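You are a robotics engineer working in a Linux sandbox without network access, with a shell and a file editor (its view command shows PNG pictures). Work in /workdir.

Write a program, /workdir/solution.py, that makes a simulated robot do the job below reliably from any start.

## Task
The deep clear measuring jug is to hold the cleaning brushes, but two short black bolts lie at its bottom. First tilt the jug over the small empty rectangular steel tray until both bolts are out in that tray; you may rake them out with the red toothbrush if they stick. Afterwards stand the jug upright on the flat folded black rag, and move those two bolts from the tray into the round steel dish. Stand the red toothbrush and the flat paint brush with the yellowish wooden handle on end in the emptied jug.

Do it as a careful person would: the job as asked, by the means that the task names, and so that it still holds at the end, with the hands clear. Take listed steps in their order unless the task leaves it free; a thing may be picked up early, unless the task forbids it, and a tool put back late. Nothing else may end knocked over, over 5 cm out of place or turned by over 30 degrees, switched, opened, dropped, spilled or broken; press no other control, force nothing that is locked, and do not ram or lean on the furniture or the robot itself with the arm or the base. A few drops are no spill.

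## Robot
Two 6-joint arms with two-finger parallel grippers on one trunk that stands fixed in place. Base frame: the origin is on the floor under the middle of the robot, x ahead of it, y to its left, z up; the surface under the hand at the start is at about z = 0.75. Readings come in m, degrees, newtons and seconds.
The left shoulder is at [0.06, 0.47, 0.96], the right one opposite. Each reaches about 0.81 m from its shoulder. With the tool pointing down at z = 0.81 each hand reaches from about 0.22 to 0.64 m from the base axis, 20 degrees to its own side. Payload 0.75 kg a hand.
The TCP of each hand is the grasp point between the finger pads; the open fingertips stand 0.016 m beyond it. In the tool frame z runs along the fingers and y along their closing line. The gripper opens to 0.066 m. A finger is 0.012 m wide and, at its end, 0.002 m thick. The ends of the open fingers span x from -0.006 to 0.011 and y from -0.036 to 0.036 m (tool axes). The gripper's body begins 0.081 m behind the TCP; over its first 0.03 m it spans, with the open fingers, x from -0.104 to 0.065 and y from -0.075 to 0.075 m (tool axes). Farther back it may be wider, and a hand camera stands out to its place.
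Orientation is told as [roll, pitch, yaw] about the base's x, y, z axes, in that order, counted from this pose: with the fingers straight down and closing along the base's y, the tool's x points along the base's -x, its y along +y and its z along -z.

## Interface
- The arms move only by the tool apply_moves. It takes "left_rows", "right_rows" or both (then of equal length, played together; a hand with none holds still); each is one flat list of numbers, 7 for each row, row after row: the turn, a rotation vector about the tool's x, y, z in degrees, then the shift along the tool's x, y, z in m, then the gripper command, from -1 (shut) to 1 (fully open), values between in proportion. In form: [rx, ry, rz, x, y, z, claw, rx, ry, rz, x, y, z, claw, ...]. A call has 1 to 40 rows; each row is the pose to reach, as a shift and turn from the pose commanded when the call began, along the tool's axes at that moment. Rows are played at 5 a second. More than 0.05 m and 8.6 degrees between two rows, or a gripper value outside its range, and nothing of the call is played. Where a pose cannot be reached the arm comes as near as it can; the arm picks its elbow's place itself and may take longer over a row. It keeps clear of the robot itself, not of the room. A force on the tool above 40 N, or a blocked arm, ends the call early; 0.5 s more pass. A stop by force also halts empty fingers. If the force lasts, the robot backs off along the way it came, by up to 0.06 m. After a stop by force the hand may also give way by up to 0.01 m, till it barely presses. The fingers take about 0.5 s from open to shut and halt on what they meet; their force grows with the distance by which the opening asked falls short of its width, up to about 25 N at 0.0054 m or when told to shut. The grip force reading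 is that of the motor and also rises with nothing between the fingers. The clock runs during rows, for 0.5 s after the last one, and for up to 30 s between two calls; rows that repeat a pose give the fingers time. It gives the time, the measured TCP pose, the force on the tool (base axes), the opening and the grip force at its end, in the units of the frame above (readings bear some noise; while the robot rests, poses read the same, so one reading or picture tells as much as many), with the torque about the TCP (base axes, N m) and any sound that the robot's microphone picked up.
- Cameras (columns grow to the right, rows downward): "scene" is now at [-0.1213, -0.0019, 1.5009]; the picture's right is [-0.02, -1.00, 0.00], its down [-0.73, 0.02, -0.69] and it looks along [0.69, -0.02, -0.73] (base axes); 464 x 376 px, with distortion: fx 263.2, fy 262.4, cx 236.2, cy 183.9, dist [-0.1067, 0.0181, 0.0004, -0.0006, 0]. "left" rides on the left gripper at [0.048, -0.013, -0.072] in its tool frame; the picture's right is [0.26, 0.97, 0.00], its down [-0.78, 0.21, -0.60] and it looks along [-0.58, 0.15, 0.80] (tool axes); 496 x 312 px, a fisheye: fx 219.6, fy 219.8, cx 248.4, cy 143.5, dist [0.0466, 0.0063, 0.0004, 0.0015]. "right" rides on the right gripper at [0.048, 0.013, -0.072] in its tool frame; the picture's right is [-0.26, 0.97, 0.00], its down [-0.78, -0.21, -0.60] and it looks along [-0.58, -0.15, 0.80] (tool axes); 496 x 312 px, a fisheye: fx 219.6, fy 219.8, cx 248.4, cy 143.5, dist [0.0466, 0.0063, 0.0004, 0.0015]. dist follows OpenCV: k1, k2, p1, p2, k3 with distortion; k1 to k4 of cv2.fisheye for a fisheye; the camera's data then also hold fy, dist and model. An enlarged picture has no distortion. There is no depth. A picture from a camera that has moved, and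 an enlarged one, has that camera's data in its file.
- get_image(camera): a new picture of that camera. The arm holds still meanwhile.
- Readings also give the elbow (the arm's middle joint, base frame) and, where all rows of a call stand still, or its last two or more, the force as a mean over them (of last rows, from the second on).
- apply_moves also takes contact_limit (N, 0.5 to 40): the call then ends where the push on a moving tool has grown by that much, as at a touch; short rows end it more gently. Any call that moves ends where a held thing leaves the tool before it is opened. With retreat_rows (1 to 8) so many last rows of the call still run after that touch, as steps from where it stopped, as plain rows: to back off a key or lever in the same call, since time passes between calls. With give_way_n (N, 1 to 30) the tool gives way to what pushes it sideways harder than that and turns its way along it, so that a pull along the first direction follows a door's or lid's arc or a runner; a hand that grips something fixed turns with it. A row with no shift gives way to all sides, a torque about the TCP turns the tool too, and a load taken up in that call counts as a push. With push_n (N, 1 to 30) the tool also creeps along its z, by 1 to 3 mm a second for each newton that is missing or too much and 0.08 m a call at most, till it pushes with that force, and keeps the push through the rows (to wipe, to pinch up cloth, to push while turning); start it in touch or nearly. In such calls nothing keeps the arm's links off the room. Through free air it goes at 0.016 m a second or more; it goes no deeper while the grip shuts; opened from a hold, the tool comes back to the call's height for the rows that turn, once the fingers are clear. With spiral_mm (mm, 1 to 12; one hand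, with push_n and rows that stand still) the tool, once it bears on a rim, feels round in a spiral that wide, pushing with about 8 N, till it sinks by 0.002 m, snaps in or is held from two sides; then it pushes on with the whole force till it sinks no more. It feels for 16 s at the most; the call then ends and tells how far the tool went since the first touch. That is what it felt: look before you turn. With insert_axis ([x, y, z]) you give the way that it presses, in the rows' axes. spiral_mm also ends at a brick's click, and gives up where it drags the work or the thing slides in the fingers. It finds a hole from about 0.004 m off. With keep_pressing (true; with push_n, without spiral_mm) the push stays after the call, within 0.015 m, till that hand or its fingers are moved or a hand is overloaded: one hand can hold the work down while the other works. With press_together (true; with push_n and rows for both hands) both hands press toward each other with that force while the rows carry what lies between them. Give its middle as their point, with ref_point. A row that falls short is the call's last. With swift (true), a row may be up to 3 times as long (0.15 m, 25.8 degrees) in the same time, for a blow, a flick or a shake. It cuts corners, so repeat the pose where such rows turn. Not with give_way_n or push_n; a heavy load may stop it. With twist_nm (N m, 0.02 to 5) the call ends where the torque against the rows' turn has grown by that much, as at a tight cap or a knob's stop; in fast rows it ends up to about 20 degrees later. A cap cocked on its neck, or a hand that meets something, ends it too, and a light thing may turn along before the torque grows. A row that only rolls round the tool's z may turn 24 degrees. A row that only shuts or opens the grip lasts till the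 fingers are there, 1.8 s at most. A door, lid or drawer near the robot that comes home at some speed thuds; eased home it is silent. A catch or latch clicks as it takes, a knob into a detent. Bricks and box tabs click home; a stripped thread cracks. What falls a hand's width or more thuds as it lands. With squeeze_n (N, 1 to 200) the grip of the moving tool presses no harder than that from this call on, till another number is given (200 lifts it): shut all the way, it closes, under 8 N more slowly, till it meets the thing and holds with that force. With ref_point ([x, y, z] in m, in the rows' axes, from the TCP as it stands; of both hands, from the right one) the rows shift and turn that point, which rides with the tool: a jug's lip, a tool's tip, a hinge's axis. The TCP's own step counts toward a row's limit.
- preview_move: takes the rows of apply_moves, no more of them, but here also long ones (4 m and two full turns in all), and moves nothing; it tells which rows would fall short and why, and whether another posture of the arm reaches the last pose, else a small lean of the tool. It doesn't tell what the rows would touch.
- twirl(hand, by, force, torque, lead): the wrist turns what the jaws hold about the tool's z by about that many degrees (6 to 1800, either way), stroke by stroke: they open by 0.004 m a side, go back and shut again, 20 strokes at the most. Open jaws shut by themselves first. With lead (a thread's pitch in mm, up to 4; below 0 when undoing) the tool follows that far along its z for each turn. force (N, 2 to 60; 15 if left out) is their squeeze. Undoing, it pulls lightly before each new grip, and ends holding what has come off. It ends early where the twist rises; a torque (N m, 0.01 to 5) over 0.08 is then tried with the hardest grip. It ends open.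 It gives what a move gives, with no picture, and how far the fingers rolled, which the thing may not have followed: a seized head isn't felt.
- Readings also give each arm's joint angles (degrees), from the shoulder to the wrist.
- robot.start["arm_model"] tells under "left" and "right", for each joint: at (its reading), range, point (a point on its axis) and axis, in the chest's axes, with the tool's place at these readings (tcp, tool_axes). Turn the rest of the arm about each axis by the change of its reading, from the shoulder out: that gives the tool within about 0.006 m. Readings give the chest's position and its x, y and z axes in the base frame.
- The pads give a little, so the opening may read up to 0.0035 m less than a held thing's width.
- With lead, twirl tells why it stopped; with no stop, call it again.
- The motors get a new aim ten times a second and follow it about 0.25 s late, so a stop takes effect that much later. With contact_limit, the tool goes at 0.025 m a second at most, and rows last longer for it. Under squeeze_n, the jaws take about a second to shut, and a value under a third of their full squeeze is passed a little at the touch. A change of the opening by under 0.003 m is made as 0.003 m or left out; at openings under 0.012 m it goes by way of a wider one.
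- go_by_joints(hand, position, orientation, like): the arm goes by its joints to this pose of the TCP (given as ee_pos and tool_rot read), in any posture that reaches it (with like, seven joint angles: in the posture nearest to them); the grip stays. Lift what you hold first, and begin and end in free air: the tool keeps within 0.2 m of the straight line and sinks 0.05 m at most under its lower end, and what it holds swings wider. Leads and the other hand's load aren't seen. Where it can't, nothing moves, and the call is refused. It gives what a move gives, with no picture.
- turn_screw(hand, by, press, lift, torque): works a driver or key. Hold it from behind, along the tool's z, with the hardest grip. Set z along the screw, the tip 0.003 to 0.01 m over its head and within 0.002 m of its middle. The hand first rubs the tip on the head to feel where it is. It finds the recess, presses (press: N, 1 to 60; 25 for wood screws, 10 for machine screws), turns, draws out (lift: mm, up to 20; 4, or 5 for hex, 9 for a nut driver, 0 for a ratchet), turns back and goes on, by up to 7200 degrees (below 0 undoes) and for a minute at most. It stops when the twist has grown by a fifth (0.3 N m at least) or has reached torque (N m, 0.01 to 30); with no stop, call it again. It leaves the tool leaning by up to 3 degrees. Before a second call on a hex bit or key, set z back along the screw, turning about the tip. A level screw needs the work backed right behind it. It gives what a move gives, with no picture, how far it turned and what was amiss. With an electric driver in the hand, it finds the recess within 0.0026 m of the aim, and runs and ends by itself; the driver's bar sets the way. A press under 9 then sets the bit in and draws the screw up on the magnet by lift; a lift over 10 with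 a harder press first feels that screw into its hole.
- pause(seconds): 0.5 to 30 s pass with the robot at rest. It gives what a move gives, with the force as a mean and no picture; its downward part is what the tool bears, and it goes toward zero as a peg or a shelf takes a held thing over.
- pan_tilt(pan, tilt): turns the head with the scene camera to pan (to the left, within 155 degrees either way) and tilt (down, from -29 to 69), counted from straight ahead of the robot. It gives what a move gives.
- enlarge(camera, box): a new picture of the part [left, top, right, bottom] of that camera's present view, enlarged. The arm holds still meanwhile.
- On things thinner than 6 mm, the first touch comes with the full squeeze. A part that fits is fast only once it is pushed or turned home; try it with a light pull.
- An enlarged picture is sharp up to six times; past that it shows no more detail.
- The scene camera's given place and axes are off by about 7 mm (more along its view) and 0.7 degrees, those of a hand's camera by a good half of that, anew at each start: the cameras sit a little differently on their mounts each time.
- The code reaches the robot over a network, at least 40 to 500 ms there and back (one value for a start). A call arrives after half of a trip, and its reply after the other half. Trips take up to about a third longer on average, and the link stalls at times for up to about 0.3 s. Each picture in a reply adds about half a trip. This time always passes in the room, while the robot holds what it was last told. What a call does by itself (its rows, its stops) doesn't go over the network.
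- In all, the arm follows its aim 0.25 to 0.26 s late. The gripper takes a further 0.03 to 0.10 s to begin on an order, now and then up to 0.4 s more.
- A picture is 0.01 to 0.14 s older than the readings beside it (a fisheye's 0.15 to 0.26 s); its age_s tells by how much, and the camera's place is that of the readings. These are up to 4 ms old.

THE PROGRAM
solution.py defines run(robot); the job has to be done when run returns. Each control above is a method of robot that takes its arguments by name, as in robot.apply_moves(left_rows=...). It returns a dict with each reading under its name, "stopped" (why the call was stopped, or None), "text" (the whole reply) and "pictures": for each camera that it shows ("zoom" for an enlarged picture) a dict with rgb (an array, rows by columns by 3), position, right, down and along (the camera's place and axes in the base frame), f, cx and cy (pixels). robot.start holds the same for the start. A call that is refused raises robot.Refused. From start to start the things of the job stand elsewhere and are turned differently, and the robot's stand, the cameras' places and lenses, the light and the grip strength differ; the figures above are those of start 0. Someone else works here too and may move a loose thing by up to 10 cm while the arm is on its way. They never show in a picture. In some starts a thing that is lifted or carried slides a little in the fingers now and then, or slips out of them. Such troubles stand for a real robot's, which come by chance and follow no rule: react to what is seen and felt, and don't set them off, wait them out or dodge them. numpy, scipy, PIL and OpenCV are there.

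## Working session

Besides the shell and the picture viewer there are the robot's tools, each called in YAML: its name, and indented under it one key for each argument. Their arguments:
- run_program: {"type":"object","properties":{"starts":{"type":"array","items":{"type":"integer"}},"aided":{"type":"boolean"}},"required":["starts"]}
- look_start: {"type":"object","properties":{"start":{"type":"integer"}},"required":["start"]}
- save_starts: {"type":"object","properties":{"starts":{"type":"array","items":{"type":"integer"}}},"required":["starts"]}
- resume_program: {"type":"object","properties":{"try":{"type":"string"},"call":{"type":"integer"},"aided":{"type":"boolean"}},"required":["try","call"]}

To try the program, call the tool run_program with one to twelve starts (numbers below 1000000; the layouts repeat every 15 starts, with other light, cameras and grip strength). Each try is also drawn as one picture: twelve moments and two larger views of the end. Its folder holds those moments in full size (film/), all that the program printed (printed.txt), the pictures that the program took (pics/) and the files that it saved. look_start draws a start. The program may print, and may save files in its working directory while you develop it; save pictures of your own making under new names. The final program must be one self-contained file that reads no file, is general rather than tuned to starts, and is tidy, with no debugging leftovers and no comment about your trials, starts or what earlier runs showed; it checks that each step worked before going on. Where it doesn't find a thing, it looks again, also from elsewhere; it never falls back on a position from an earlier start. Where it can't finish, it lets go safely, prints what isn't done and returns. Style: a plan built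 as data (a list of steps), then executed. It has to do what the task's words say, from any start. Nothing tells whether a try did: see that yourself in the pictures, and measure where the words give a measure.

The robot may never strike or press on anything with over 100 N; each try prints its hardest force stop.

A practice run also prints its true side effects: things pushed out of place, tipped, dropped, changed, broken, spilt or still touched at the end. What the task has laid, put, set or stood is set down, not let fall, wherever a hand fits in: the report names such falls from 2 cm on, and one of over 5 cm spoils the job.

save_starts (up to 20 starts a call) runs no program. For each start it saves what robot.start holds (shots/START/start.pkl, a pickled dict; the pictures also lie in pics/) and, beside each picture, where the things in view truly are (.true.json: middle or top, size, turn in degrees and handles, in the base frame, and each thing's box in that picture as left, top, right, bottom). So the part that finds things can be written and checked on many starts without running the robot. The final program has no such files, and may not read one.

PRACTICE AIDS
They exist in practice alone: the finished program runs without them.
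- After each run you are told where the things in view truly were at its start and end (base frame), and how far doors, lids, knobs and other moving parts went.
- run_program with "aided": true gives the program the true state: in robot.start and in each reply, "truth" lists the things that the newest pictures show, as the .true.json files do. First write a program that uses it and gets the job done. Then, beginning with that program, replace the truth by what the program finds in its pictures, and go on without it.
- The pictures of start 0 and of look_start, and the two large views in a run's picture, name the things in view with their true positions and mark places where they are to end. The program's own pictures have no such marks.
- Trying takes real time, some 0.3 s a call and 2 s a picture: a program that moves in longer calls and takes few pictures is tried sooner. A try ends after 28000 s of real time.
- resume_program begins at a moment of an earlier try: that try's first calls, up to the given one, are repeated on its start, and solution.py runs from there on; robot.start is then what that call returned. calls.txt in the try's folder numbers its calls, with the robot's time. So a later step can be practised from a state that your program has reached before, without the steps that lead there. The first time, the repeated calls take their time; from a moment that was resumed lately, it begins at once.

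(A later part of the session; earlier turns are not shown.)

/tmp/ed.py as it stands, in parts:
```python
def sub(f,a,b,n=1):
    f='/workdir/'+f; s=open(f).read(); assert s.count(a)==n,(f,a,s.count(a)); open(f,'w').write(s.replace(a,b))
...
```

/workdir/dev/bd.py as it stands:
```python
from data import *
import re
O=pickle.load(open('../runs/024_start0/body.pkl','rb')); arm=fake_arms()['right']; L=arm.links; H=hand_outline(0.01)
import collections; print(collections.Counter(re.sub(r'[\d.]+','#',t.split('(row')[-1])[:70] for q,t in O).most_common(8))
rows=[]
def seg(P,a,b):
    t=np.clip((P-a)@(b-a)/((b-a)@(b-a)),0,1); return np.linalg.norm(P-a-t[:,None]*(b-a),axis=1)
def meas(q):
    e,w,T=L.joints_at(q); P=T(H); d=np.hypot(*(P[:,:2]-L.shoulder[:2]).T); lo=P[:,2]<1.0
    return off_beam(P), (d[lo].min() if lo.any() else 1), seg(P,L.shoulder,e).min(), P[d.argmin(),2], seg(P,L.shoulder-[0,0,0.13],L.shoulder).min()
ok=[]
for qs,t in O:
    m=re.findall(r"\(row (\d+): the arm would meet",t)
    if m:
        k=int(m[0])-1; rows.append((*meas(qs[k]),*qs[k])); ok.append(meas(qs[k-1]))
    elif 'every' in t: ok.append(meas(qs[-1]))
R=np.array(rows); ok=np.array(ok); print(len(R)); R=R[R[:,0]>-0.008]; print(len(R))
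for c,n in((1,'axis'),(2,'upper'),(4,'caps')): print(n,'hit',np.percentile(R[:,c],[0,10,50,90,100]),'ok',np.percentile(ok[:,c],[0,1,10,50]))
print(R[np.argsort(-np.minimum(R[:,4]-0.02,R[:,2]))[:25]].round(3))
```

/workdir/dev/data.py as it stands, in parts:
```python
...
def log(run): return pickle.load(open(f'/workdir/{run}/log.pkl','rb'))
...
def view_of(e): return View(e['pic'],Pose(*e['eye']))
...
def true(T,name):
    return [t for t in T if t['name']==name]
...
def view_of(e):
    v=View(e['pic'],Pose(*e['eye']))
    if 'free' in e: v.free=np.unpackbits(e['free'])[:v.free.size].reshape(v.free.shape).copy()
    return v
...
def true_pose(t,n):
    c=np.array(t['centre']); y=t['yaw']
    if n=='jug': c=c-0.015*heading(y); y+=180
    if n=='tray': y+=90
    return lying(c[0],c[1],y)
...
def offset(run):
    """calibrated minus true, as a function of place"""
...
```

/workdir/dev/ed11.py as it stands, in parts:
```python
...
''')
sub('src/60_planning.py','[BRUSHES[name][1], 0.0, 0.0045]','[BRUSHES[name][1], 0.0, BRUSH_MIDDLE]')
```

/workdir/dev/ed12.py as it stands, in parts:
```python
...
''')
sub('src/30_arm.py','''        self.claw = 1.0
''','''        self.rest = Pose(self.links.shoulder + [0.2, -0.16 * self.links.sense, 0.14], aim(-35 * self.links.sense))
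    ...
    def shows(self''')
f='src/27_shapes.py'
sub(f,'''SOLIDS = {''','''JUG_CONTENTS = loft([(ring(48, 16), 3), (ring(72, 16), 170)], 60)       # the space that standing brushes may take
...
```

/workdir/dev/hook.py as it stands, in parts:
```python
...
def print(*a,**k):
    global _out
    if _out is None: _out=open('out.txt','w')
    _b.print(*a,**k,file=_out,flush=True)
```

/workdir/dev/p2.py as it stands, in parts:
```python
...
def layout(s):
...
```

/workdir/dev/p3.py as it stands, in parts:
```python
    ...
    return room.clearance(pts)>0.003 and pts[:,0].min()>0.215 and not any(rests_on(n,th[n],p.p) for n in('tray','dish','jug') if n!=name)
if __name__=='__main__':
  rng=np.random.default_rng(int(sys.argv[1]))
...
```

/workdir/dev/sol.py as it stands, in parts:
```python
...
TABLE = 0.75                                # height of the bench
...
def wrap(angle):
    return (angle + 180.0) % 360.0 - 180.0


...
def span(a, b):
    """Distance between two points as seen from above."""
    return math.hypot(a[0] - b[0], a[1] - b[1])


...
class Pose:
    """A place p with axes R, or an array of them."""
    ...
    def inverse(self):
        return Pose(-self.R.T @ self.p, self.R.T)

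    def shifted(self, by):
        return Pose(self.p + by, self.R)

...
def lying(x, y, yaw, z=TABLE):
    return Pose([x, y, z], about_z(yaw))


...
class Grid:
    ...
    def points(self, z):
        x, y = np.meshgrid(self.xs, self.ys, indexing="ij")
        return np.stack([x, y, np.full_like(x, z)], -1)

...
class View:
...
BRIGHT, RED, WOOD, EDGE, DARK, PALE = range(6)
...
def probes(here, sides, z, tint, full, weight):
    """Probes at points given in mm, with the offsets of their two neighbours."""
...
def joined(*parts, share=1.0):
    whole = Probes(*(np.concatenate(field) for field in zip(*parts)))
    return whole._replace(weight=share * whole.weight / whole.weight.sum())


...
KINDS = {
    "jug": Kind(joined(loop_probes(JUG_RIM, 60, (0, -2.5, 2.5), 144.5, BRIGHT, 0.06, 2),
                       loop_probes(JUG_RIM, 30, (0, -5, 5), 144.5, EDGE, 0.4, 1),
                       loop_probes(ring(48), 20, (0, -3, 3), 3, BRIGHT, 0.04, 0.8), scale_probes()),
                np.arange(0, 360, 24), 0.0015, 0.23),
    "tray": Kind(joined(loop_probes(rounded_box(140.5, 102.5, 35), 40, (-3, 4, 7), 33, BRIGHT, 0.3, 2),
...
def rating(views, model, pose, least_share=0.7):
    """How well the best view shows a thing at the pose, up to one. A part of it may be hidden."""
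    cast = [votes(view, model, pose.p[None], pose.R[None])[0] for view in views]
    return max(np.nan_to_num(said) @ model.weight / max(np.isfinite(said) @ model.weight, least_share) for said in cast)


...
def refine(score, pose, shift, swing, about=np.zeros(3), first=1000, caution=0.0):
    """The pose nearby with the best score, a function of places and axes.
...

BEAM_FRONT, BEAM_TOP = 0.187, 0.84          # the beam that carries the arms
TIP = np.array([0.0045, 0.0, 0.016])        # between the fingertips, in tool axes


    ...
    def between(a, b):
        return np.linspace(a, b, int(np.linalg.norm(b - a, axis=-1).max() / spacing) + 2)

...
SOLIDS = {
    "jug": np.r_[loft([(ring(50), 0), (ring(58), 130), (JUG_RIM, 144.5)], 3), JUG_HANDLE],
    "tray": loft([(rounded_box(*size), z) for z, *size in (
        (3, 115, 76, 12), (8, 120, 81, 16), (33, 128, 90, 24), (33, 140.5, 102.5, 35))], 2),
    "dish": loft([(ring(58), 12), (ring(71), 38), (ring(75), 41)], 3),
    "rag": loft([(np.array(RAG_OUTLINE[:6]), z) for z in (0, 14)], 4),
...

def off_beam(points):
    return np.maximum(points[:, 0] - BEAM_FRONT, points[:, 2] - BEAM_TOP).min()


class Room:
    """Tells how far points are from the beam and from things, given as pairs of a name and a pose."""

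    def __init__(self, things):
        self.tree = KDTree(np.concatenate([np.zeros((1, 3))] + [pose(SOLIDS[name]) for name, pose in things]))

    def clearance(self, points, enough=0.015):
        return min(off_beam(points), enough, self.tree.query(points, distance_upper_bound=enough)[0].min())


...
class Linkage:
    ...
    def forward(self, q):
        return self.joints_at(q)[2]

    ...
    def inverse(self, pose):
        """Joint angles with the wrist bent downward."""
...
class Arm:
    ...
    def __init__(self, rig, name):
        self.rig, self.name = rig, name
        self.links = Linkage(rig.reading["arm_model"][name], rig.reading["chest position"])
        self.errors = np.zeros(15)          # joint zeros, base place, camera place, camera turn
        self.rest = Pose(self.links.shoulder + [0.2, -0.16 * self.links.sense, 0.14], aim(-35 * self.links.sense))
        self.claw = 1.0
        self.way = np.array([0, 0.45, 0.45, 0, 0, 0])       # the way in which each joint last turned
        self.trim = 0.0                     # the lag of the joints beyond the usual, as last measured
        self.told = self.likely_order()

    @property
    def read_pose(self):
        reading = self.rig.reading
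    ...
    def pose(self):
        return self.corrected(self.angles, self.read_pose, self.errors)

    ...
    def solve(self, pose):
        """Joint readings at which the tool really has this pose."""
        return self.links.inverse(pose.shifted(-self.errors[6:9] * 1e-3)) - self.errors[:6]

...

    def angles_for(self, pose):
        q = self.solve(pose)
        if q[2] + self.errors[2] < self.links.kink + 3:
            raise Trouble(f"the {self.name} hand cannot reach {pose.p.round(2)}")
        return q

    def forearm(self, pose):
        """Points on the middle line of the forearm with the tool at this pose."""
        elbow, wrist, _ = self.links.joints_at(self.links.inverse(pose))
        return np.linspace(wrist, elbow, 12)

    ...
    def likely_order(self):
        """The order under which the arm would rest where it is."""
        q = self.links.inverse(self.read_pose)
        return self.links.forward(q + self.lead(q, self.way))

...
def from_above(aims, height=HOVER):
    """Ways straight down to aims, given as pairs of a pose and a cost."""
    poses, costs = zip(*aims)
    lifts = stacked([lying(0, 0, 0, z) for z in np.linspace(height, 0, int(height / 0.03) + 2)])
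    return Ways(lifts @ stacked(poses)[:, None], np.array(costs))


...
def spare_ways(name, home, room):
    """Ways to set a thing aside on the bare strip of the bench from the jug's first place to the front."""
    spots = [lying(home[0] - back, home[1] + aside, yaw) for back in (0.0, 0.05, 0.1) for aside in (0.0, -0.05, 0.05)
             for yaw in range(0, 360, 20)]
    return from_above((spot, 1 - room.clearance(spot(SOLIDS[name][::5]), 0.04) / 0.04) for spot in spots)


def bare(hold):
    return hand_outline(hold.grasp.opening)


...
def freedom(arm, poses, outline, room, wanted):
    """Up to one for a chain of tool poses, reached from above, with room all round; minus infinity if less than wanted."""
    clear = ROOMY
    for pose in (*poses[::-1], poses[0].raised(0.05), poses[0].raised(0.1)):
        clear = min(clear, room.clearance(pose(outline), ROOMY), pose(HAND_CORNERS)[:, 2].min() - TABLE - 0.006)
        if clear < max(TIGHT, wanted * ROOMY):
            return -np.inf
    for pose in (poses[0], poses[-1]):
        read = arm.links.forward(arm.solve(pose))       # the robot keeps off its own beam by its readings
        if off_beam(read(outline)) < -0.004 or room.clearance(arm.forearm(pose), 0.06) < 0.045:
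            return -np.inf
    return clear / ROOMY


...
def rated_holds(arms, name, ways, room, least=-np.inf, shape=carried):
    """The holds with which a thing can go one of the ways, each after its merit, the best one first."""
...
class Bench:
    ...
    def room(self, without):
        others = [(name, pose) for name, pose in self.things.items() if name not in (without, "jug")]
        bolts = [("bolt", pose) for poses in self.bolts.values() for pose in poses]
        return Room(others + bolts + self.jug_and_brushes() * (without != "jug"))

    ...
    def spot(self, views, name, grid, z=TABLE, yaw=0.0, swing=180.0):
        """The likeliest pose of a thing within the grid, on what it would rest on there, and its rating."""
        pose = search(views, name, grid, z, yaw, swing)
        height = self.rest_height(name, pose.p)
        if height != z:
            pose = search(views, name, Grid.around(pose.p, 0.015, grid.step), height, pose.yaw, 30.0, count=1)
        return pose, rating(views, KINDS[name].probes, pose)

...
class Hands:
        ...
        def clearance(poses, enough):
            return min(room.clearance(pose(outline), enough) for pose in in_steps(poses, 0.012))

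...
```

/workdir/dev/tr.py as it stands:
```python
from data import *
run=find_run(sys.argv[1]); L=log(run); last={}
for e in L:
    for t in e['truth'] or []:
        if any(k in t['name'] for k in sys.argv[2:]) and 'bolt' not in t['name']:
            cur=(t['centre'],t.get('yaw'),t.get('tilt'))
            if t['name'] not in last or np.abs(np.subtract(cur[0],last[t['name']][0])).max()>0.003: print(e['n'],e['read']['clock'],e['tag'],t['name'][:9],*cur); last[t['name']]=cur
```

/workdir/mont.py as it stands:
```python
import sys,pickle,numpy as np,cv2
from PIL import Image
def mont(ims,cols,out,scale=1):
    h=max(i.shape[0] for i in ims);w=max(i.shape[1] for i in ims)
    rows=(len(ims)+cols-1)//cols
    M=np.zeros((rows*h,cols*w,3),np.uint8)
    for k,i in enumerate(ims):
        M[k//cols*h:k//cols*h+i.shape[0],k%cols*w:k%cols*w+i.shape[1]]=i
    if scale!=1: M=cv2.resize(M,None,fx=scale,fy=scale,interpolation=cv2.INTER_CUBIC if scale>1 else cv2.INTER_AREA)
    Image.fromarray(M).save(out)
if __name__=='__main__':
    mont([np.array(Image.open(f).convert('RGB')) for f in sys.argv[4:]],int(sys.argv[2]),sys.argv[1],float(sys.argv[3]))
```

```bash
cd /workdir/dev; export OMP_NUM_THREADS=1 OPENBLAS_NUM_THREADS=1; cat >> bd.py <<'E'
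print(R[(R[:,1]>0.115)].round(3))
E
python3 bd.py | tail -12; python3 tr.py 023_start44 jug | cut -c1-150; grep -n "spot jug" ../runs/023_start44/out.txt | cut -c1-90; cat show.py; python3 show.py 023_start44 3 1 "finds_again jug"
```

```text
 [   0.017    0.1      0.099    0.866    0.1     43.992    1.02   141.009   -0.403   79.78   108.717]
 [   0.046    0.1      0.101    0.897    0.1     -2.778   -6.423  140.748   -5.853   84.302  -19.307]
 [   0.008    0.1      0.099    0.959    0.1      4.189   -2.528  144.676   -9.448   74.211  139.489]
 [   0.012    0.1      0.097    0.942    0.1     17.224   15.832  162.398  -80.364   84.115   40.267]
 [   0.012    0.099    0.11     0.909    0.099   -9.78    13.555  147.901  -63.73    59.433  -99.135]]
[[  -0.007    0.223    0.205    0.929    0.223   68.518    6.918  131.925   39.243   50.923  -63.717]
 [  -0.005    0.169    0.151    0.94     0.169   46.413   13.788  128.73    37.86    68.451  141.14 ]
 [  -0.007    0.192    0.187    0.927    0.192   29.935   17.358  140.406   69.029   65.797 -117.364]
 [  -0.005    0.139    0.128    0.962    0.139   73.808   10.98   133.111   30.636   70.728  137.851]
 [  -0.005    0.117    0.124    0.91     0.117   74.904  -11.024  150.807   29.587   48.504   99.162]
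 [  -0.006    0.171    0.171    0.92     0.171   46.311    0.456  138.883   31.821   51.635 -104.9  ]
 [  -0.006    0.244    0.204    0.92     0.244   60.8     11.584  130.585   56.436   47.559   37.349]]
4 9.3  measuring [0.45, -0.015, 0.822] -90.0 0
59 144.7 check_hold measuring [0.449, -0.015, 0.865] -89.0 3
63 159.5 check_hold measuring [0.561, -0.323, 0.872] -21.0 5
70 180.5 check_hold measuring [0.558, -0.328, 0.903] -19.0 1
74 194.7 check_hold measuring [0.448, 0.034, 0.862] -101.0 1
85 220.2 finds_again tray measuring [0.447, 0.034, 0.824] -100.0 3
130 316.4 check_hold measuring [0.451, 0.03, 0.858] -102.0 3
134 331.1 check_hold measuring [0.422, 0.166, 0.869] 154.0 4
145 354.8 finds_again rag measuring [0.431, 0.171, 0.827] 159.0 0
24:   spot jug 1 (0.451,0.000,0.750 yaw 88 tilt 0) 0.44
33:   spot jug 1 (0.451,0.000,0.750 yaw 90 tilt 0) 0.52
39:   spot jug 2 (0.451,0.000,0.750 yaw 90 tilt 0) 0.52
42:   spot jug 2 (0.451,0.000,0.750 yaw 89 tilt 0) 0.55
93:   spot jug 1 (0.452,0.044,0.750 yaw 70 tilt 0) 0.29
99:   spot jug 2 (0.452,0.045,0.750 yaw 67 tilt 0) 0.26
102:   spot jug 2 (0.452,0.044,0.750 yaw 57 tilt 0) 0.24
119:   spot jug 1 (0.452,0.044,0.750 yaw 68 tilt 0) 0.27
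126:   spot jug 1 (0.451,0.045,0.750 yaw 74 tilt 0) 0.29
131:   spot jug 2 (0.452,0.044,0.750 yaw 71 tilt 0) 0.33
134:   spot jug 2 (0.451,0.044,0.750 yaw 73 tilt 0) 0.31
161:   spot jug 1 (0.445,0.166,0.756 yaw -33 tilt 0) 0.31
297:   spot jug 1 (0.445,0.166,0.756 yaw -33 tilt 0) 0.29
328:   spot jug 2 (0.445,0.166,0.756 yaw -33 tilt 0) 0.3
341:   spot jug 1 (0.445,0.166,0.756 yaw -36 tilt 0) 0.3
348:   spot jug 1 (0.445,0.166,0.756 yaw -34 tilt 0) 0.28
373:   spot jug 2 (0.445,0.166,0.756 yaw -34 tilt 0) 0.27
385:   spot jug 1 (0.445,0.166,0.756 yaw -34 tilt 0) 0.3
394:   spot jug 1 (0.445,0.166,0.756 yaw -34 tilt 0) 0.3
406:   spot jug 1 (0.445,0.166,0.756 yaw -34 tilt 0) 0.3
413:   spot jug 1 (0.445,0.166,0.756 yaw -34 tilt 0) 0.3
# show.py run cols scale [tag-regex] [cam]
from data import *
import re
run=find_run(sys.argv[1]); L=log(run); ims=[]
pat=sys.argv[4] if len(sys.argv)>4 else '.'; cam=sys.argv[5] if len(sys.argv)>5 else None
for e in L:
    if re.search(pat,f"{e['tag']}#{e['n']}#") and e['tag'] and (cam is None or e['cam'] in cam):
        im=e['pic']['rgb'].copy(); cv2.putText(im,f"{e['n']} {e['tag']}",(3,14),0,0.55,(255,255,0),1); ims.append(im)
print(len(ims)); mont(ims,int(sys.argv[2]),'/workdir/v/a.png',float(sys.argv[3]))
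27
```

```bash
cd /workdir/dev; export OMP_NUM_THREADS=1 OPENBLAS_NUM_THREADS=1; python3 show.py 023_start44 3 0.9 "finds_again jug#(4[0-9]|9[0-9]|10[0-9]|12[0-9])#"; python3 - <<'E'
from data import *
for e in log('runs/023_start44'):
    if 'jug' in e['tag'] and e['n']<150: print(e['n'],e['cam'],e['tag'],[(t['centre'],t['yaw'],t['tilt']) for t in true(e['truth'],'measuring jug')])
E
```

```text
12
44 scene finds_again jug [([0.45, -0.015, 0.822], -90.0, 0)]
47 scene finds_again jug [([0.45, -0.015, 0.822], -90.0, 0)]
48 right finds_again jug [([0.45, -0.015, 0.822], -90.0, 0)]
50 scene finds_again jug [([0.45, -0.015, 0.822], -90.0, 0)]
51 right finds_again jug [([0.45, -0.015, 0.822], -90.0, 0)]
94 scene finds_again jug [([0.447, 0.034, 0.824], -100.0, 3)]
97 scene finds_again jug [([0.447, 0.034, 0.824], -100.0, 3)]
98 left finds_again jug [([0.447, 0.034, 0.824], -100.0, 3)]
100 scene finds_again jug [([0.447, 0.034, 0.824], -100.0, 3)]
101 left finds_again jug [([0.447, 0.034, 0.824], -100.0, 3)]
118 scene finds_again jug [([0.447, 0.034, 0.824], -100.0, 3)]
120 scene finds_again jug [([0.447, 0.034, 0.824], -100.0, 3)]
121 left finds_again jug [([0.447, 0.034, 0.824], -100.0, 3)]
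123 scene finds_again jug [([0.447, 0.034, 0.824], -100.0, 3)]
124 left finds_again jug [([0.447, 0.034, 0.824], -100.0, 3)]
146 scene finds_again jug [([0.431, 0.171, 0.827], 159.0, 0)]
```

View /workdir/v/a.png

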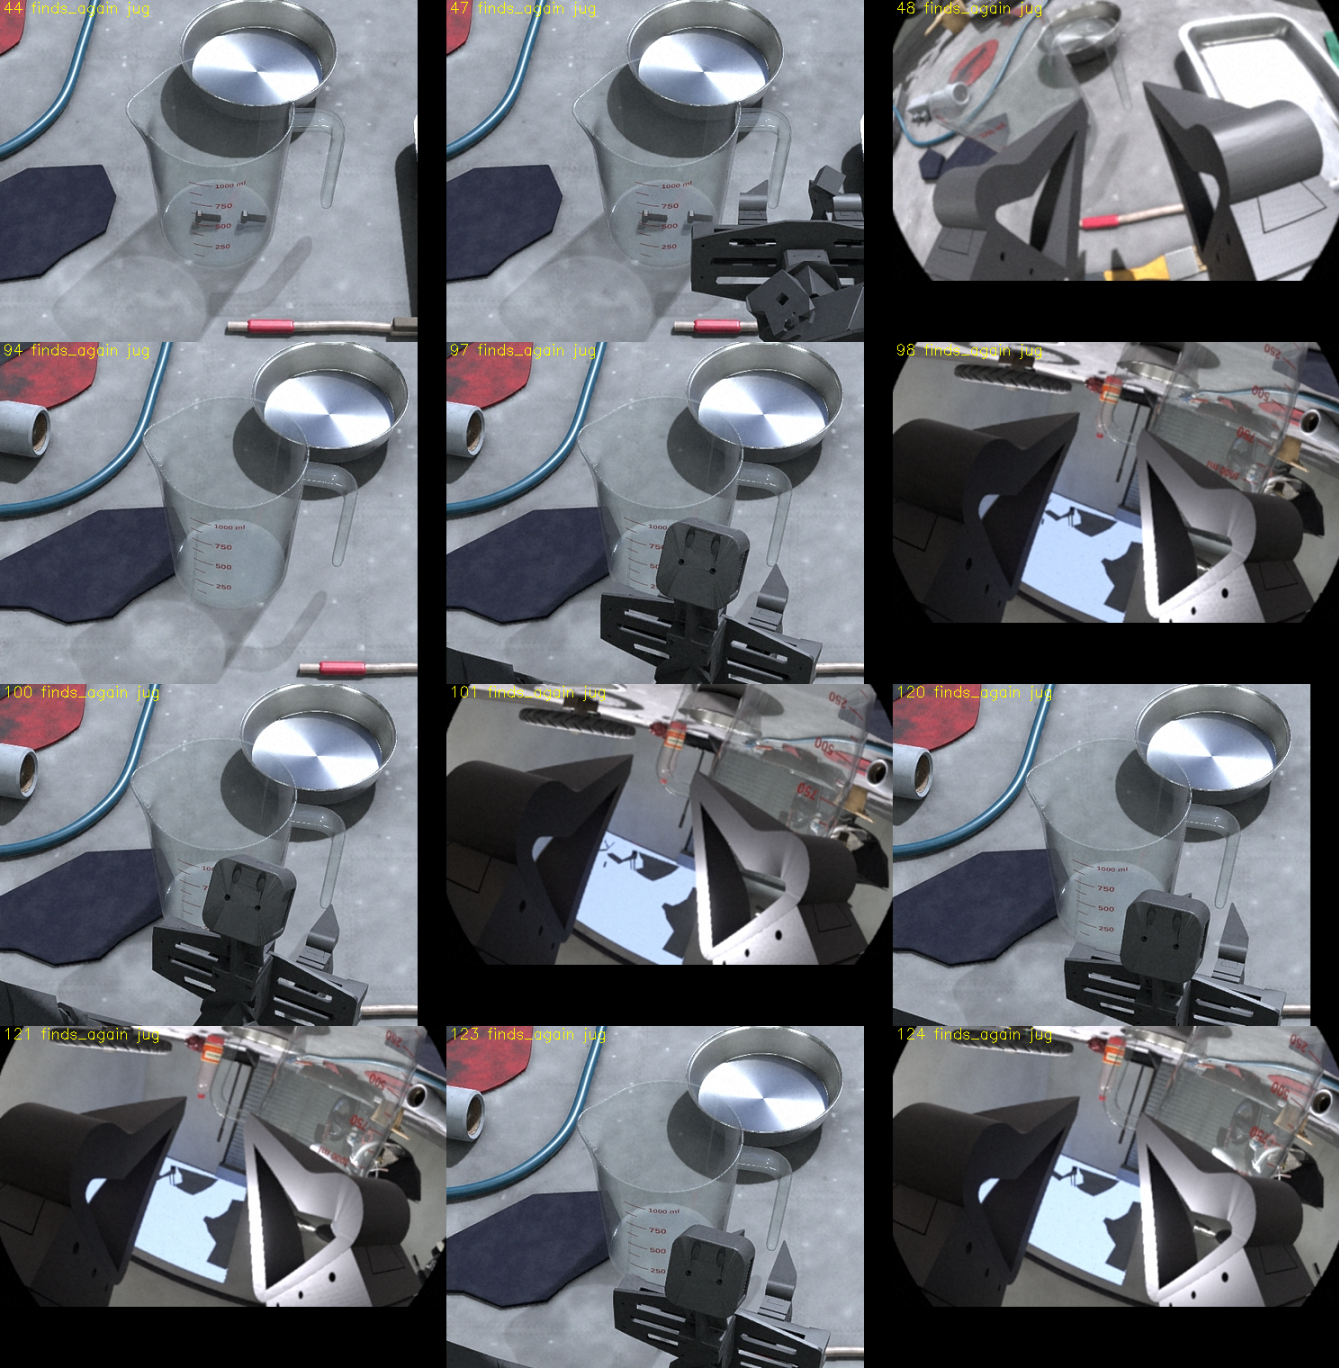

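```bash
cd /workdir/dev && python3 - <<'E'
from ed import *
sub('src/27_shapes.py','''BEAM_FRONT, BEAM_TOP = 0.187, 0.84          # the beam that carries the arms
''','''BEAM_FRONT, BEAM_TOP = 0.187, 0.84          # the beam that carries the arms
POST, POST_RADIUS = (0.06, 0.47), 0.115     # the foot of the left arm on it; the right one stands opposite
''')
sub('src/27_shapes.py','''def off_beam(points):
    return np.maximum(points[:, 0] - BEAM_FRONT, points[:, 2] - BEAM_TOP).min()
''','''def off_robot(points):
    """How far the points stay from the beam and from the feet of the arms."""
    x, y, z = points.T
    return min(np.maximum(x - BEAM_FRONT, z - BEAM_TOP).min(), np.hypot(x - POST[0], abs(y) - POST[1]).min() - POST_RADIUS)
''')
sub('src/27_shapes.py','min(off_beam(points)','min(off_robot(points)')
sub('src/27_shapes.py','from the beam and from things','from the robot and from things')
sub('src/60_planning.py','''        read = arm.links.forward(arm.solve(pose))       # the robot keeps off its own beam by its readings
        if off_beam(read(outline)) < -0.004 or room.clearance(arm.forearm(pose), 0.06) < 0.045:
            return -np.inf
''','''        read = arm.links.forward(arm.solve(pose))       # the robot keeps clear of itself by its own readings
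        if off_robot(read(outline)) < -0.001 or room.clearance(arm.forearm(pose), 0.06) < 0.045 or arm.gets_stuck(pose):
            return -np.inf
''')
sub('src/30_arm.py','''                self.told = self.likely_order()
                raise''','''                self.told = self.likely_order()
                self.dead_ends.append(self.pose)
                raise''')
sub('src/30_arm.py','''        self.told = self.likely_order()

''','''        self.told = self.likely_order()
        self.dead_ends = []                 # poses from which the arm would go no further

''')
sub('src/30_arm.py','''    def angles_for(self, pose):
''','''    def gets_stuck(self, pose):
        return any(distance < 0.03 and angle < 12 for distance, angle in map(pose.gap, self.dead_ends))

    def angles_for(self, pose):
''')
between('src/60_planning.py','''    return from_above((spot, 1 - room''','''

def bare''','''    gaps = np.array([room.clearance(spot(SOLIDS[name][::3]), 0.04) for spot in spots])
    return from_above(zip(spots, np.where(gaps > 0.012, 1 - gaps / 0.04, 5.0)))
''')
E
cd .. && ./build.sh dev/dbg.py; cd dev; cat > j1.py <<'E'
from data import *
out=[]
for run in sorted(glob.glob('/workdir/runs/02[0135]_*')):
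    run=run[9:]
    try: L=log(run)
    except Exception: continue
    off=offset(run); seen=set()
    for i,e in enumerate(L):
        if e['tag'] in('finds_again jug','sight jug','locate jug') and e['cam']=='scene' and 'free' in e:
            t=true(e['truth'],'measuring jug')
            if not t: continue
            t=t[0]; two=i+1<len(L) and L[i+1]['cam']!='scene' and L[i+1]['n']==e['n']+1 and L[i+1]['tag']==e['tag']
            key=(tuple(np.round(t['centre'],2)),two and e['n']//12)
            if key in seen: continue
            seen.add(key); p=true_pose(t,'jug').shifted(off); p.p[2]=TABLE+(0.006 if t['centre'][2]>0.825 else 0)
            out.append((run,e['n'],[{k:x[k] for k in('pic','eye','free')} for x in L[i:i+1+two]],(p.p,p.R),t['tilt']))
pickle.dump(out,open('/workdir/v/jugs.pkl','wb')); print(len(out))
E
export OMP_NUM_THREADS=1 OPENBLAS_NUM_THREADS=1; python3 j1.py; cat > j2.py <<'E'
from data import *
import sol,time
D=pickle.load(open('/workdir/v/jugs.pkl','rb'))
base=KINDS['jug'].probes
def handle(w,kind):
    zs=np.linspace(32,118,8)[:,None]; here=[[-95.5,0]]*8; xs=[[x,0] for x in np.linspace(-88,-66,4)]
    if kind==0: return joined(probes(here,([13,0],[-13,0]),zs,EDGE,0.4,1),probes(here,([0,17],[0,-17]),zs,EDGE,0.4,1),probes(xs,([0,17],[0,-17]),136,EDGE,0.4,0.5),probes(xs,(0,0),np.array([134,148,120]),EDGE,0.4,0.5),share=w)
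    if kind==1: return joined(probes(here,([13,0],[-13,0]),zs,BRIGHT,0.06,1),probes(here,([0,17],[0,-17]),zs,BRIGHT,0.06,1),probes(xs,([0,17],[0,-17]),136,BRIGHT,0.06,0.5),probes(xs,(0,0),np.array([134,148,120]),BRIGHT,0.06,0.5),share=w)
def ev(name,model,sel):
    sol.KINDS['jug']=KINDS['jug']._replace(probes=model); R=[]
    for run,n,es,p,tilt in D[sel]:
        t=Pose(*p); vs=[view_of(e) for e in es]
        q=refine(functools.partial(likeness,vs,model),t@lying(0,0,0,0),(0.004,0.004,0),(0,0,14),first=2500)
        R.append((len(vs),t.p[2]>0.752,span(q.p,t.p)*1e3,abs(wrap(q.yaw-t.yaw)),rating(vs,model,q)))
    R=np.array(R)
    for lab,m in(('bench1',(R[:,0]==1)&(R[:,1]==0)),('bench2',(R[:,0]==2)&(R[:,1]==0)),('rag',R[:,1]==1)):
        print(name,lab,m.sum(),'pos',np.percentile(R[m,2],[50,90,100]).round(1),'yaw',np.percentile(R[m,3],[50,90,97,100]).round(1),'rate',np.percentile(R[m,4],[0,10,50]).round(2),flush=True)
    return R
if __name__=='__main__':
    for k in sys.argv[1:]:
        m=base if k=='b' else joined(base,handle(0.25,int(k)))
        ev(k,m,slice(None))
E
(python3 j2.py b & python3 j2.py 0 1; wait)
```

```text
291
b bench1 62 pos [2.3 3.4 5.5] yaw [ 0.6  1.3  1.9 10.3] rate [0.29 0.47 0.56]
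b bench2 131 pos [2.3 3.3 5.6] yaw [ 0.8  2.   2.6 15.8] rate [0.25 0.48 0.62]
b rag 98 pos [2.6 5.3 6.3] yaw [ 0.7  2.5 12.6 22.1] rate [0.08 0.38 0.57]
0 bench1 62 pos [2.2 3.6 5.6] yaw [ 1.3  8.5 10.3 11.6] rate [0.29 0.38 0.45]
0 bench2 131 pos [2.3 3.3 6. ] yaw [ 1.2  7.3 12.  39.9] rate [0.26 0.39 0.53]
0 rag 98 pos [2.7 5.3 5.9] yaw [ 1.7  7.6 12.6 29.9] rate [0.08 0.33 0.45]
Still running in the background as job /tmp/bash_jobs.1000/277ea0f2fd07 (pid 7585).
```

```bash
kill -- -$(cat /tmp/bash_jobs.1000/277ea0f2fd07/pid); cd /workdir; grep -H "spot jug" runs/02[13]*/out.txt | awk '$NF<0.4' | sed 's/runs.//;s/.out.txt: *spot jug//' | awk '{k=$1; c[k]++; if(c[k]<=3) print}' | cut -c1-100; for t in tray dish rag toothbrush "paint brush"; do echo $t; grep -h "spot $t" runs/02[13]*/out.txt | awk '{print $NF}' | sort -n | awk '{a[NR]=$1} END{print NR,a[1],a[2],a[3],a[5],a[int(NR/10)],a[int(NR/2)]}'; done; grep -h "sure" runs/02[13]*/out.txt | python3 -c "
import sys,re,numpy as np
T=[];N=[]
for l in sys.stdin:
    a,b=l.split('next'); T+=[float(x) for x in re.findall(r'[\d.]+',a)]; N.append(float(b))
print('sure',len(T),np.sort(T)[:12],np.median(T)); print('next',np.sort(N)[-12:],np.median(N))"; grep -h "  standing" runs/023*/out.txt | awk '{ if($2=="paint") print "p",$4,$5; else print "t",$3,$4}' | sort | tr '\n' ';'
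```

```text
021_start23 2 (0.292,0.171,0.756 yaw 133 tilt 0) 0.1
021_start25 2 (0.345,0.094,0.756 yaw 173 tilt 0) 0.39
021_start27 2 (0.306,0.136,0.756 yaw 41 tilt 0) 0.36
023_start42 2 (0.303,0.138,0.756 yaw 33 tilt 0) 0.25
023_start42 2 (0.304,0.138,0.756 yaw 36 tilt 0) 0.36
023_start44 1 (0.452,0.044,0.750 yaw 70 tilt 0) 0.29
023_start44 2 (0.452,0.045,0.750 yaw 67 tilt 0) 0.26
023_start44 2 (0.452,0.044,0.750 yaw 57 tilt 0) 0.24
tray
179 0.68 0.7 0.71 0.72 0.76 0.94
dish
224 0.57 0.57 0.59 0.61 0.75 0.88
rag
149 0.24 0.31 0.36 0.67 0.75 0.85
toothbrush
141 0.47 0.5 0.53 0.56 0.6 0.73
paint brush
160 0.64 0.67 0.68 0.69 0.72 0.79
p 2 0.5;p 2 0.5;p 2 0.51;p 2 0.51;p 2 0.52;p 2 0.53;p 2 0.57;p 2 0.6;p 2 0.6;p 2 0.61;p 2 0.63;p 2 0.63;p 2 0.64;p 2 0.64;p 2 0.67;p 2 0.68;p 2 0.69;p 2 0.7;p 2 0.7;p 2 0.72;p 2 0.73;p 2 0.73;p 2 0.74;p 2 0.74;t 2 0.51;t 2 0.52;t 2 0.56;t 2 0.58;t 2 0.65;t 2 0.65;t 2 0.65;t 2 0.67;t 2 0.67;t 2 0.68;t 2 0.68;t 2 0.69;t 2 0.71;t 2 0.72;t 2 0.72;t 2 0.72;t 2 0.77;t 2 0.77;t 2 0.78;t 2 0.78;t 2 0.78;t 2 0.78;t 2 0.78;t 2 0.79;Traceback (most recent call last):
  File "<string>", line 5, in <module>
    a,b=l.split('next'); T+=[float(x) for x in re.findall(r'[\d.]+',a)]; N.append(float(b))
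    ^^^
ValueError: not enough values to unpack (expected 2, got 1)
```

```bash
cd /workdir; grep -h "   sure" runs/02[13]*/out.txt | python3 -c "
import sys,re,numpy as np
T=[];N=[]
for l in sys.stdin:
    a,b=l.split('next'); T+=[float(x) for x in re.findall(r'[\d.]+',a)]; N.append(float(b))
print('sure',len(T),np.sort(T)[:16],np.median(T)); print('next',np.sort(N)[-12:],np.median(N))"; grep -n "   sure" runs/02[13]*/out.txt | awk -F'[][]' '{n=split($2,a,","); if(n>2 || n==0) print}' | cut -c1-120; grep -n -B1 "spot rag.* 0.[23][0-9]*$" runs/02[13]*/out.txt | cut -c1-120; grep -c "bolts " runs/023*/out.txt | tr '\n' ' '
```

```text
sure 396 [0.7  0.72 0.74 0.77 0.78 0.79 0.79 0.79 0.79 0.81 0.81 0.81 0.81 0.83
 0.85 0.86] 1.18
next [0.64 0.64 0.64 0.64 0.66 0.66 0.68 0.68 0.68 0.69 0.69 0.7 ] 0.49
runs/021_start23/out.txt:251:   sure [] next 0.52
runs/021_start23/out.txt:253:   sure [] next 0.52
runs/021_start23/out.txt:255:   sure [] next 0.52
runs/021_start23/out.txt:257:   sure [] next 0.52
runs/021_start23/out.txt:259:   sure [] next 0.52
runs/021_start21/out.txt-112-> finds_again rag
runs/021_start21/out.txt:113:   spot rag 2 (0.254,0.258,0.750 yaw -85 tilt 0) 0.36
--
runs/023_start36/out.txt-110-> finds_again rag
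runs/023_start36/out.txt:111:   spot rag 2 (0.351,0.275,0.750 yaw -33 tilt 0) 0.24
--
runs/023_start37/out.txt-111-> finds_again rag
runs/023_start37/out.txt:112:   spot rag 2 (0.254,0.220,0.750 yaw -16 tilt 0) 0.31
runs/023_start35/out.txt:12 runs/023_start36/out.txt:12 runs/023_start37/out.txt:12 runs/023_start38/out.txt:12 runs/023_start39/out.txt:12 runs/023_start40/out.txt:12 runs/023_start41/out.txt:12 runs/023_start42/out.txt:12 runs/023_start43/out.txt:12 runs/023_start44/out.txt:12 runs/023_start45/out.txt:16 runs/023_start47/out.txt:12 
```

```bash
cd /workdir; sed -n 205,275p runs/021_start23/out.txt | grep -v "spot\|finds_again" | cut -c1-150; grep -n -A40 "left the tool; the" runs/021_start32/out.txt | grep -v "spot\|finds_again" | cut -c1-150 | head -40
```

```text
  #178 t=363.1 r n=3 p=[ 0.428 -0.35   0.771] z=[-0. -0. -1.] q=[  18.   28.  112.    0.   40. -145.] w=0.0105 gf=33.2 F=[6.3, 2.3, -1.7]
  #179 t=364.9 r n=5 p=[ 0.428 -0.349  0.819] z=[-0.01 -0.   -1.  ] q=[  18.   21.  110.    0.   48. -145.] w=0.0105 gf=32.4 F=[-2.9, -2.5, -10.0]
> check_hold
   seat change mm [ 0. -0. -0.] deg [0. 0. 0.]
< fetch bolt cpu 10
> put dish
> bring dish
  #180 t=369.0 r n=14 p=[ 0.601 -0.234  0.848] z=[ 0.41 -0.04 -0.91] q=[  28.   42.   71.  -17.   48. -140.] w=0.0 gf=25.5 F=[2.9, 0.9, -1.2] stopped 
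While trying to move the second bolt into the dish: the right arm was stopped: stopped in row 10 (right hand): the held thing left the tool; the comma
> recover
> let_go
  #181 t=370.4 r n=3 p=[ 0.602 -0.235  0.848] z=[ 0.41 -0.04 -0.91] q=[  28.   42.   71.  -17.   48. -139.] w=0.0279 gf=0.2 F=[7.7, 2.2, 0.3]
  #182 t=372.7 r n=9 p=[ 0.585 -0.232  0.903] z=[ 0.42 -0.03 -0.91] q=[  29.   34.   73.  -17.   52. -140.] w=0.0279 gf=0.0 F=[22.0, 10.7, -3.2]
  #183 t=379.6 r n=31 p=[ 0.258 -0.63   1.101] z=[ 0.02  0.01 -1.  ] q=[-40. -19. 102.   2.  96.  -5.] w=0.0279 gf=0.0 F=[-7.0, 7.6, -9.2]
> take_stock
> count_bolts dish
> locate dish
  #191 t=388.6 r n=3 p=[ 0.258 -0.631  1.103] z=[ 0.02  0.01 -1.  ] q=[-40. -19. 102.   2.  96.  -5.] w=0.066 gf=0.0 F=[-0.8, 0.8, -1.2]
  #192 t=392.9 r n=18 p=[ 0.658 -0.147  0.971] z=[ 0.54  0.45 -0.71] q=[ 25.  42.  54.  16.  41. 125.] w=0.066 gf=0.0 F=[-24.6, -11.6, -3.8]
   sure [1.04] next 0.55
  #197 t=398.2 r n=6 p=[ 0.682 -0.201  0.968] z=[ 0.54  0.39 -0.74] q=[ 20.  43.  51.  15.  45. 147.] w=0.066 gf=0.1 F=[4.4, 1.2, 4.4]
   sure [1.04] next 0.55
  #199 t=400.8 r n=6 p=[ 0.69  -0.176  0.975] z=[ 0.54  0.45 -0.71] q=[ 21.  48.  43.  18.  47. 122.] w=0.066 gf=0.0 F=[-31.7, -11.4, -5.6]
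   sure [1.04] next 0.55
  #201 t=403.8 r n=6 p=[ 0.71  -0.192  0.998] z=[ 0.55  0.63 -0.55] q=[ 15.  48.  45.  41.  43. 121.] w=0.066 gf=0.0 F=[5.9, 1.6, 5.9]
   sure [1.05] next 0.55
  #203 t=406.1 r n=6 p=[ 0.682 -0.144  0.978] z=[ 0.55  0.4  -0.73] q=[ 25.  51.  35.  10.  52. 156.] w=0.066 gf=0.1 F=[-1.4, -0.5, 0.1]
   sure [1.05] next 0.55
   bolts dish ['(0.706,-0.189,0.762 yaw 22 tilt 0)']
> locate dish
  #205 t=411.2 r n=19 p=[ 0.256 -0.633  1.1  ] z=[ 0.02  0.02 -1.  ] q=[-41. -19. 102.   2.  96.  -5.] w=0.066 gf=0.0 F=[-1.2, 3.7, -10.6]
> count_bolts tray
> locate tray
  #208 t=416.1 r n=16 p=[ 0.427 -0.366  0.963] z=[ 0.47  0.48 -0.74] q=[  1.  -8. 130.  51.  36.  89.] w=0.066 gf=0.2 F=[-0.5, -1.0, 4.5]
   sure [] next 0.52
  #213 t=421.8 r n=5 p=[ 0.481 -0.325  0.96 ] z=[ 0.38  0.55 -0.75] q=[  5.   5. 114.  49.  42.  87.] w=0.066 gf=0.3 F=[-15.1, -1.8, -1.8]
   sure [] next 0.52
  #215 t=424.7 r n=6 p=[ 0.366 -0.327  0.955] z=[ 0.37  0.55 -0.75] q=[  7. -14. 137.  52.  39.  85.] w=0.066 gf=0.0 F=[15.0, 2.4, -0.2]
   sure [] next 0.52
  #217 t=427.4 r n=5 p=[ 0.365 -0.407  0.961] z=[ 0.39  0.54 -0.74] q=[-12. -15. 137.  52.  51.  71.] w=0.066 gf=0.1 F=[-1.2, 1.6, 4.1]
   sure [] next 0.52
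  #219 t=430.1 r n=6 p=[ 0.48  -0.404  0.96 ] z=[ 0.37  0.55 -0.75] q=[ -8.   5. 114.  50.  51.  77.] w=0.066 gf=0.0 F=[-14.9, 0.5, -1.0]
   sure [] next 0.52
   bolts tray []
> stray_bolts
> locate tray dish
  #221 t=434.6 r n=15 p=[ 0.254 -0.634  1.1  ] z=[ 0.02  0.02 -1.  ] q=[-42. -19. 102.   2.  96.  -6.] w=0.066 gf=0.0 F=[0.9, 0.8, -9.2]
  #230 t=443.9 r n=16 p=[ 0.502 -0.208  0.962] z=[ 0.27  0.6  -0.75] q=[20. 16. 98. 44. 43. 96.] w=0.066 gf=0.0 F=[-11.0, -4.7, 0.5]
   sure [1.2] next 0.57
> fetch bolt
> take bolt
  #232 t=454.6 r n=3 p=[ 0.503 -0.206  0.963] z=[ 0.28  0.6  -0.75] q=[20. 16. 98. 44. 42. 96.] w=0.0279 gf=0.1 F=[0.7, -1.3, 3.0]
  #233 t=458.6 r n=17 p=[ 0.527 -0.22   0.823] z=[ 0.03  0.01 -1.  ] q=[28. 43. 70.  0. 65. 52.] w=0.0279 gf=0.0 F=[5.4, 2.4, 6.1]
> finds_bolt_again
   sure [1.27] next 0.26
200:  #172 t=367.9 r n=5 p=[ 0.419 -0.4    0.815] z=[-0.01  0.   -1.  ] q=[ 10.  19. 114.   4.  46.  -6.] w=0.0 gf=20.6 F=[-1.8, -2.2, 0.5] stopped in
201:While trying to move the second bolt into the dish: the right arm was stopped: stopped in row 5 (right hand): the held thing left the tool; the co
202-> recover
203-> let_go
204-  #173 t=369.4 r n=3 p=[ 0.42  -0.4    0.815] z=[-0.01  0.01 -1.  ] q=[ 10.  19. 114.   4.  46.  -6.] w=0.0281 gf=0.0 F=[-1.0, -0.5, 1.0]
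205-  #174 t=371.7 r n=8 p=[ 0.421 -0.402  0.864] z=[ 0.    0.01 -1.  ] q=[ 10.  13. 112.   4.  54.  -6.] w=0.0281 gf=0.0 F=[-1.6, -1.3, -10.9]
206-  #175 t=374.9 r n=12 p=[ 0.257 -0.633  1.103] z=[ 0.01  0.01 -1.  ] q=[-40. -18. 101.   4.  97.  -3.] w=0.0281 gf=0.1 F=[-5.4, 6.9, -10.4]
207-> take_stock
214-> count_bolts dish
215-> locate dish
218-  #183 t=384.8 r n=3 p=[ 0.257 -0.633  1.105] z=[ 0.02  0.01 -1.  ] q=[-40. -18. 100.   4.  97.  -3.] w=0.066 gf=0.0 F=[-3.9, 4.6, -5.7]
219-  #184 t=389.1 r n=18 p=[ 0.662 -0.153  0.968] z=[ 0.53  0.45 -0.72] q=[ 24.  44.  51.  19.  43. 126.] w=0.066 gf=0.0 F=[-26.7, -11.8, -2.0]
220-   sure [1.12] next 0.59
221-  #189 t=395.2 r n=6 p=[ 0.686 -0.206  0.967] z=[ 0.54  0.39 -0.74] q=[ 19.  45.  48.  18.  47. 148.] w=0.066 gf=0.1 F=[7.1, 1.2, 5.8]
222-   sure [1.12] next 0.59
223-  #191 t=398.6 r n=7 p=[ 0.685 -0.206  0.976] z=[ 0.47  0.6  -0.65] q=[14. 46. 48. 41. 49. 99.] w=0.066 gf=0.0 F=[6.1, 1.3, 5.8]
224-   sure [1.12] next 0.59
225-  #193 t=401.6 r n=5 p=[ 0.695 -0.175  0.983] z=[ 0.53  0.64 -0.56] q=[ 17.  47.  47.  45.  42. 109.] w=0.066 gf=0.1 F=[5.0, 0.3, 6.2]
226-   sure [1.12] next 0.59
227-  #195 t=405.1 r n=7 p=[ 0.688 -0.205  0.981] z=[ 0.54  0.57 -0.62] q=[ 15.  43.  53.  40.  42. 137.] w=0.066 gf=0.0 F=[31.9, 8.4, -0.4]
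228-   sure [1.12] next 0.59
229-   bolts dish ['(0.687,-0.183,0.762 yaw -165 tilt 0)']
230-> locate dish
231-  #197 t=410.6 r n=19 p=[ 0.26  -0.634  1.1  ] z=[ 0.02  0.01 -1.  ] q=[-40. -18. 101.   5.  96.  -3.] w=0.066 gf=0.0 F=[2.5, 0.0, -9.3]
234-> count_bolts tray
235-> locate tray
238-  #200 t=415.9 r n=16 p=[ 0.428 -0.375  0.961] z=[ 0.47  0.48 -0.74] q=[ -1.  -7. 128.  54.  38.  89.] w=0.066 gf=0.1 F=[2.3, -3.4, 7.5]
239-   sure [1.26] next 0.64
240-   bolts tray ['(0.466,-0.392,0.752 yaw -164 tilt 0)']
241-> fetch bolt
```

```bash
cd /workdir/dev; export OMP_NUM_THREADS=1 OPENBLAS_NUM_THREADS=1; python3 - <<'E'
from data import *
import re
P=[]
for f in sorted(glob.glob('/workdir/runs/02[13]*/out.txt')):
    s=open(f).read(); i=s.index('   bolts tray'); line=s[i:s.index('\n',i)]
    t=re.findall(r'spot tray \d \(([-\d.]+),([-\d.]+),[\d.]+ yaw (-?\d+)',s[:i])[-1]; T=lying(*map(float,t))
    for x,y,w in re.findall(r'\(([-\d.]+),([-\d.]+),[\d.]+ yaw (-?\d+)',line):
        b=T.inverse()@lying(float(x),float(y),float(w)); P.append((*(b.p[:2]*1e3).round(),round(b.yaw)%180))
print(sorted((int(abs(a)),int(abs(b)),c) for a,b,c in P))
E
cat > p5.py <<'E'
from p3 import *
for s in map(int,sys.argv[1:]):
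    th=layout(s); home=th['jug'].p; del th['jug']; bad=[]; n=0
    room=Room(list(th.items()))
    for sx,sy in itertools.product((-1,1),(-1,1)):
        for x,y,w in ((0.108,0.069,45),(0.108,0.069,135),(0.105,0.075,0),(0.114,0.066,90),(0.06,0.075,0),(0.06,0.069,90),(0.06,0.071,45),(0.114,0.02,90),(0.108,0.02,0),(0.11,0.02,45),(0.095,0.06,20),(0.095,0.06,110)):
            b=th['tray']@lying(sx*x,sy*y,w*sx*sy,0.002); n+=1
            st=rated_holds(arms,'bolt',from_above([(b,0)]),room,shape=bare)
            if not st: bad.append((sx*x,sy*y,w))
    print(s,len(bad),'of',n,bad,flush=True)
E
(python3 p5.py 0 11 & python3 p5.py 6 5; wait)
```

```text
[(0, 6, 165), (0, 14, 69), (0, 25, 21), (2, 4, 11), (2, 5, 166), (2, 10, 174), (2, 15, 3), (2, 20, 172), (3, 11, 156), (3, 12, 12), (3, 25, 146), (4, 12, 116), (4, 28, 22), (5, 20, 75), (5, 23, 105), (6, 6, 157), (6, 19, 16), (7, 3, 30), (7, 4, 122), (9, 4, 93), (9, 18, 138), (9, 22, 136), (10, 25, 120), (10, 31, 43), (11, 7, 145), (11, 32, 155), (13, 6, 153), (14, 26, 165), (14, 29, 7), (16, 9, 179), (17, 6, 146), (17, 9, 177), (19, 24, 39), (19, 35, 81), (22, 25, 178), (24, 3, 132), (25, 34, 92), (27, 9, 158), (28, 20, 149), (32, 9, 167), (32, 45, 31), (33, 7, 158), (34, 5, 106), (38, 25, 5), (39, 27, 154), (47, 20, 60), (69, 12, 63), (81, 53, 28)]
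0 36 of 48 [(-0.108, -0.069, 45), (-0.108, -0.069, 135), (-0.105, -0.075, 0), (-0.114, -0.066, 90), (-0.06, -0.075, 0), (-0.06, -0.069, 90), (-0.06, -0.071, 45), (-0.11, -0.02, 45), (-0.095, -0.06, 110), (-0.108, 0.069, 45), (-0.108, 0.069, 135), (-0.105, 0.075, 0), (-0.114, 0.066, 90), (-0.06, 0.075, 0), (-0.06, 0.069, 90), (-0.06, 0.071, 45), (-0.11, 0.02, 45), (-0.095, 0.06, 110), (0.108, -0.069, 45), (0.108, -0.069, 135), (0.105, -0.075, 0), (0.114, -0.066, 90), (0.06, -0.075, 0), (0.06, -0.071, 45), (0.114, -0.02, 90), (0.11, -0.02, 45), (0.095, -0.06, 110), (0.108, 0.069, 45), (0.108, 0.069, 135), (0.105, 0.075, 0), (0.114, 0.066, 90), (0.06, 0.075, 0), (0.06, 0.071, 45), (0.114, 0.02, 90), (0.11, 0.02, 45), (0.095, 0.06, 110)]
6 32 of 48 [(-0.108, -0.069, 45), (-0.108, -0.069, 135), (-0.105, -0.075, 0), (-0.114, -0.066, 90), (-0.06, -0.075, 0), (-0.06, -0.071, 45), (-0.11, -0.02, 45), (-0.095, -0.06, 110), (-0.108, 0.069, 45), (-0.108, 0.069, 135), (-0.105, 0.075, 0), (-0.114, 0.066, 90), (-0.06, 0.075, 0), (-0.06, 0.071, 45), (-0.11, 0.02, 45), (-0.095, 0.06, 110), (0.108, -0.069, 45), (0.108, -0.069, 135), (0.105, -0.075, 0), (0.114, -0.066, 90), (0.06, -0.075, 0), (0.06, -0.071, 45), (0.11, -0.02, 45), (0.095, -0.06, 110), (0.108, 0.069, 45), (0.108, 0.069, 135), (0.105, 0.075, 0), (0.114, 0.066, 90), (0.06, 0.075, 0), (0.06, 0.071, 45), (0.11, 0.02, 45), (0.095, 0.06, 110)]
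11 32 of 48 [(-0.108, -0.069, 45), (-0.108, -0.069, 135), (-0.105, -0.075, 0), (-0.114, -0.066, 90), (-0.06, -0.075, 0), (-0.06, -0.071, 45), (-0.11, -0.02, 45), (-0.095, -0.06, 110), (-0.108, 0.069, 45), (-0.108, 0.069, 135), (-0.105, 0.075, 0), (-0.114, 0.066, 90), (-0.06, 0.075, 0), (-0.06, 0.071, 45), (-0.11, 0.02, 45), (-0.095, 0.06, 110), (0.108, -0.069, 45), (0.108, -0.069, 135), (0.105, -0.075, 0), (0.114, -0.066, 90), (0.06, -0.075, 0), (0.06, -0.071, 45), (0.11, -0.02, 45), (0.095, -0.06, 110), (0.108, 0.069, 45), (0.108, 0.069, 135), (0.105, 0.075, 0), (0.114, 0.066, 90), (0.06, 0.075, 0), (0.06, 0.071, 45), (0.11, 0.02, 45), (0.095, 0.06, 110)]
5 35 of 48 [(-0.108, -0.069, 45), (-0.108, -0.069, 135), (-0.105, -0.075, 0), (-0.114, -0.066, 90), (-0.06, -0.075, 0), (-0.06, -0.071, 45), (-0.11, -0.02, 45), (-0.095, -0.06, 110), (-0.108, 0.069, 45), (-0.108, 0.069, 135), (-0.105, 0.075, 0), (-0.114, 0.066, 90), (-0.06, 0.075, 0), (-0.06, 0.069, 90), (-0.06, 0.071, 45), (-0.11, 0.02, 45), (-0.095, 0.06, 110), (0.108, -0.069, 45), (0.108, -0.069, 135), (0.105, -0.075, 0), (0.114, -0.066, 90), (0.06, -0.075, 0), (0.06, -0.071, 45), (0.114, -0.02, 90), (0.11, -0.02, 45), (0.095, -0.06, 110), (0.108, 0.069, 45), (0.108, 0.069, 135), (0.105, 0.075, 0), (0.114, 0.066, 90), (0.06, 0.075, 0), (0.06, 0.071, 45), (0.114, 0.02, 90), (0.11, 0.02, 45), (0.095, 0.06, 110)]
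```

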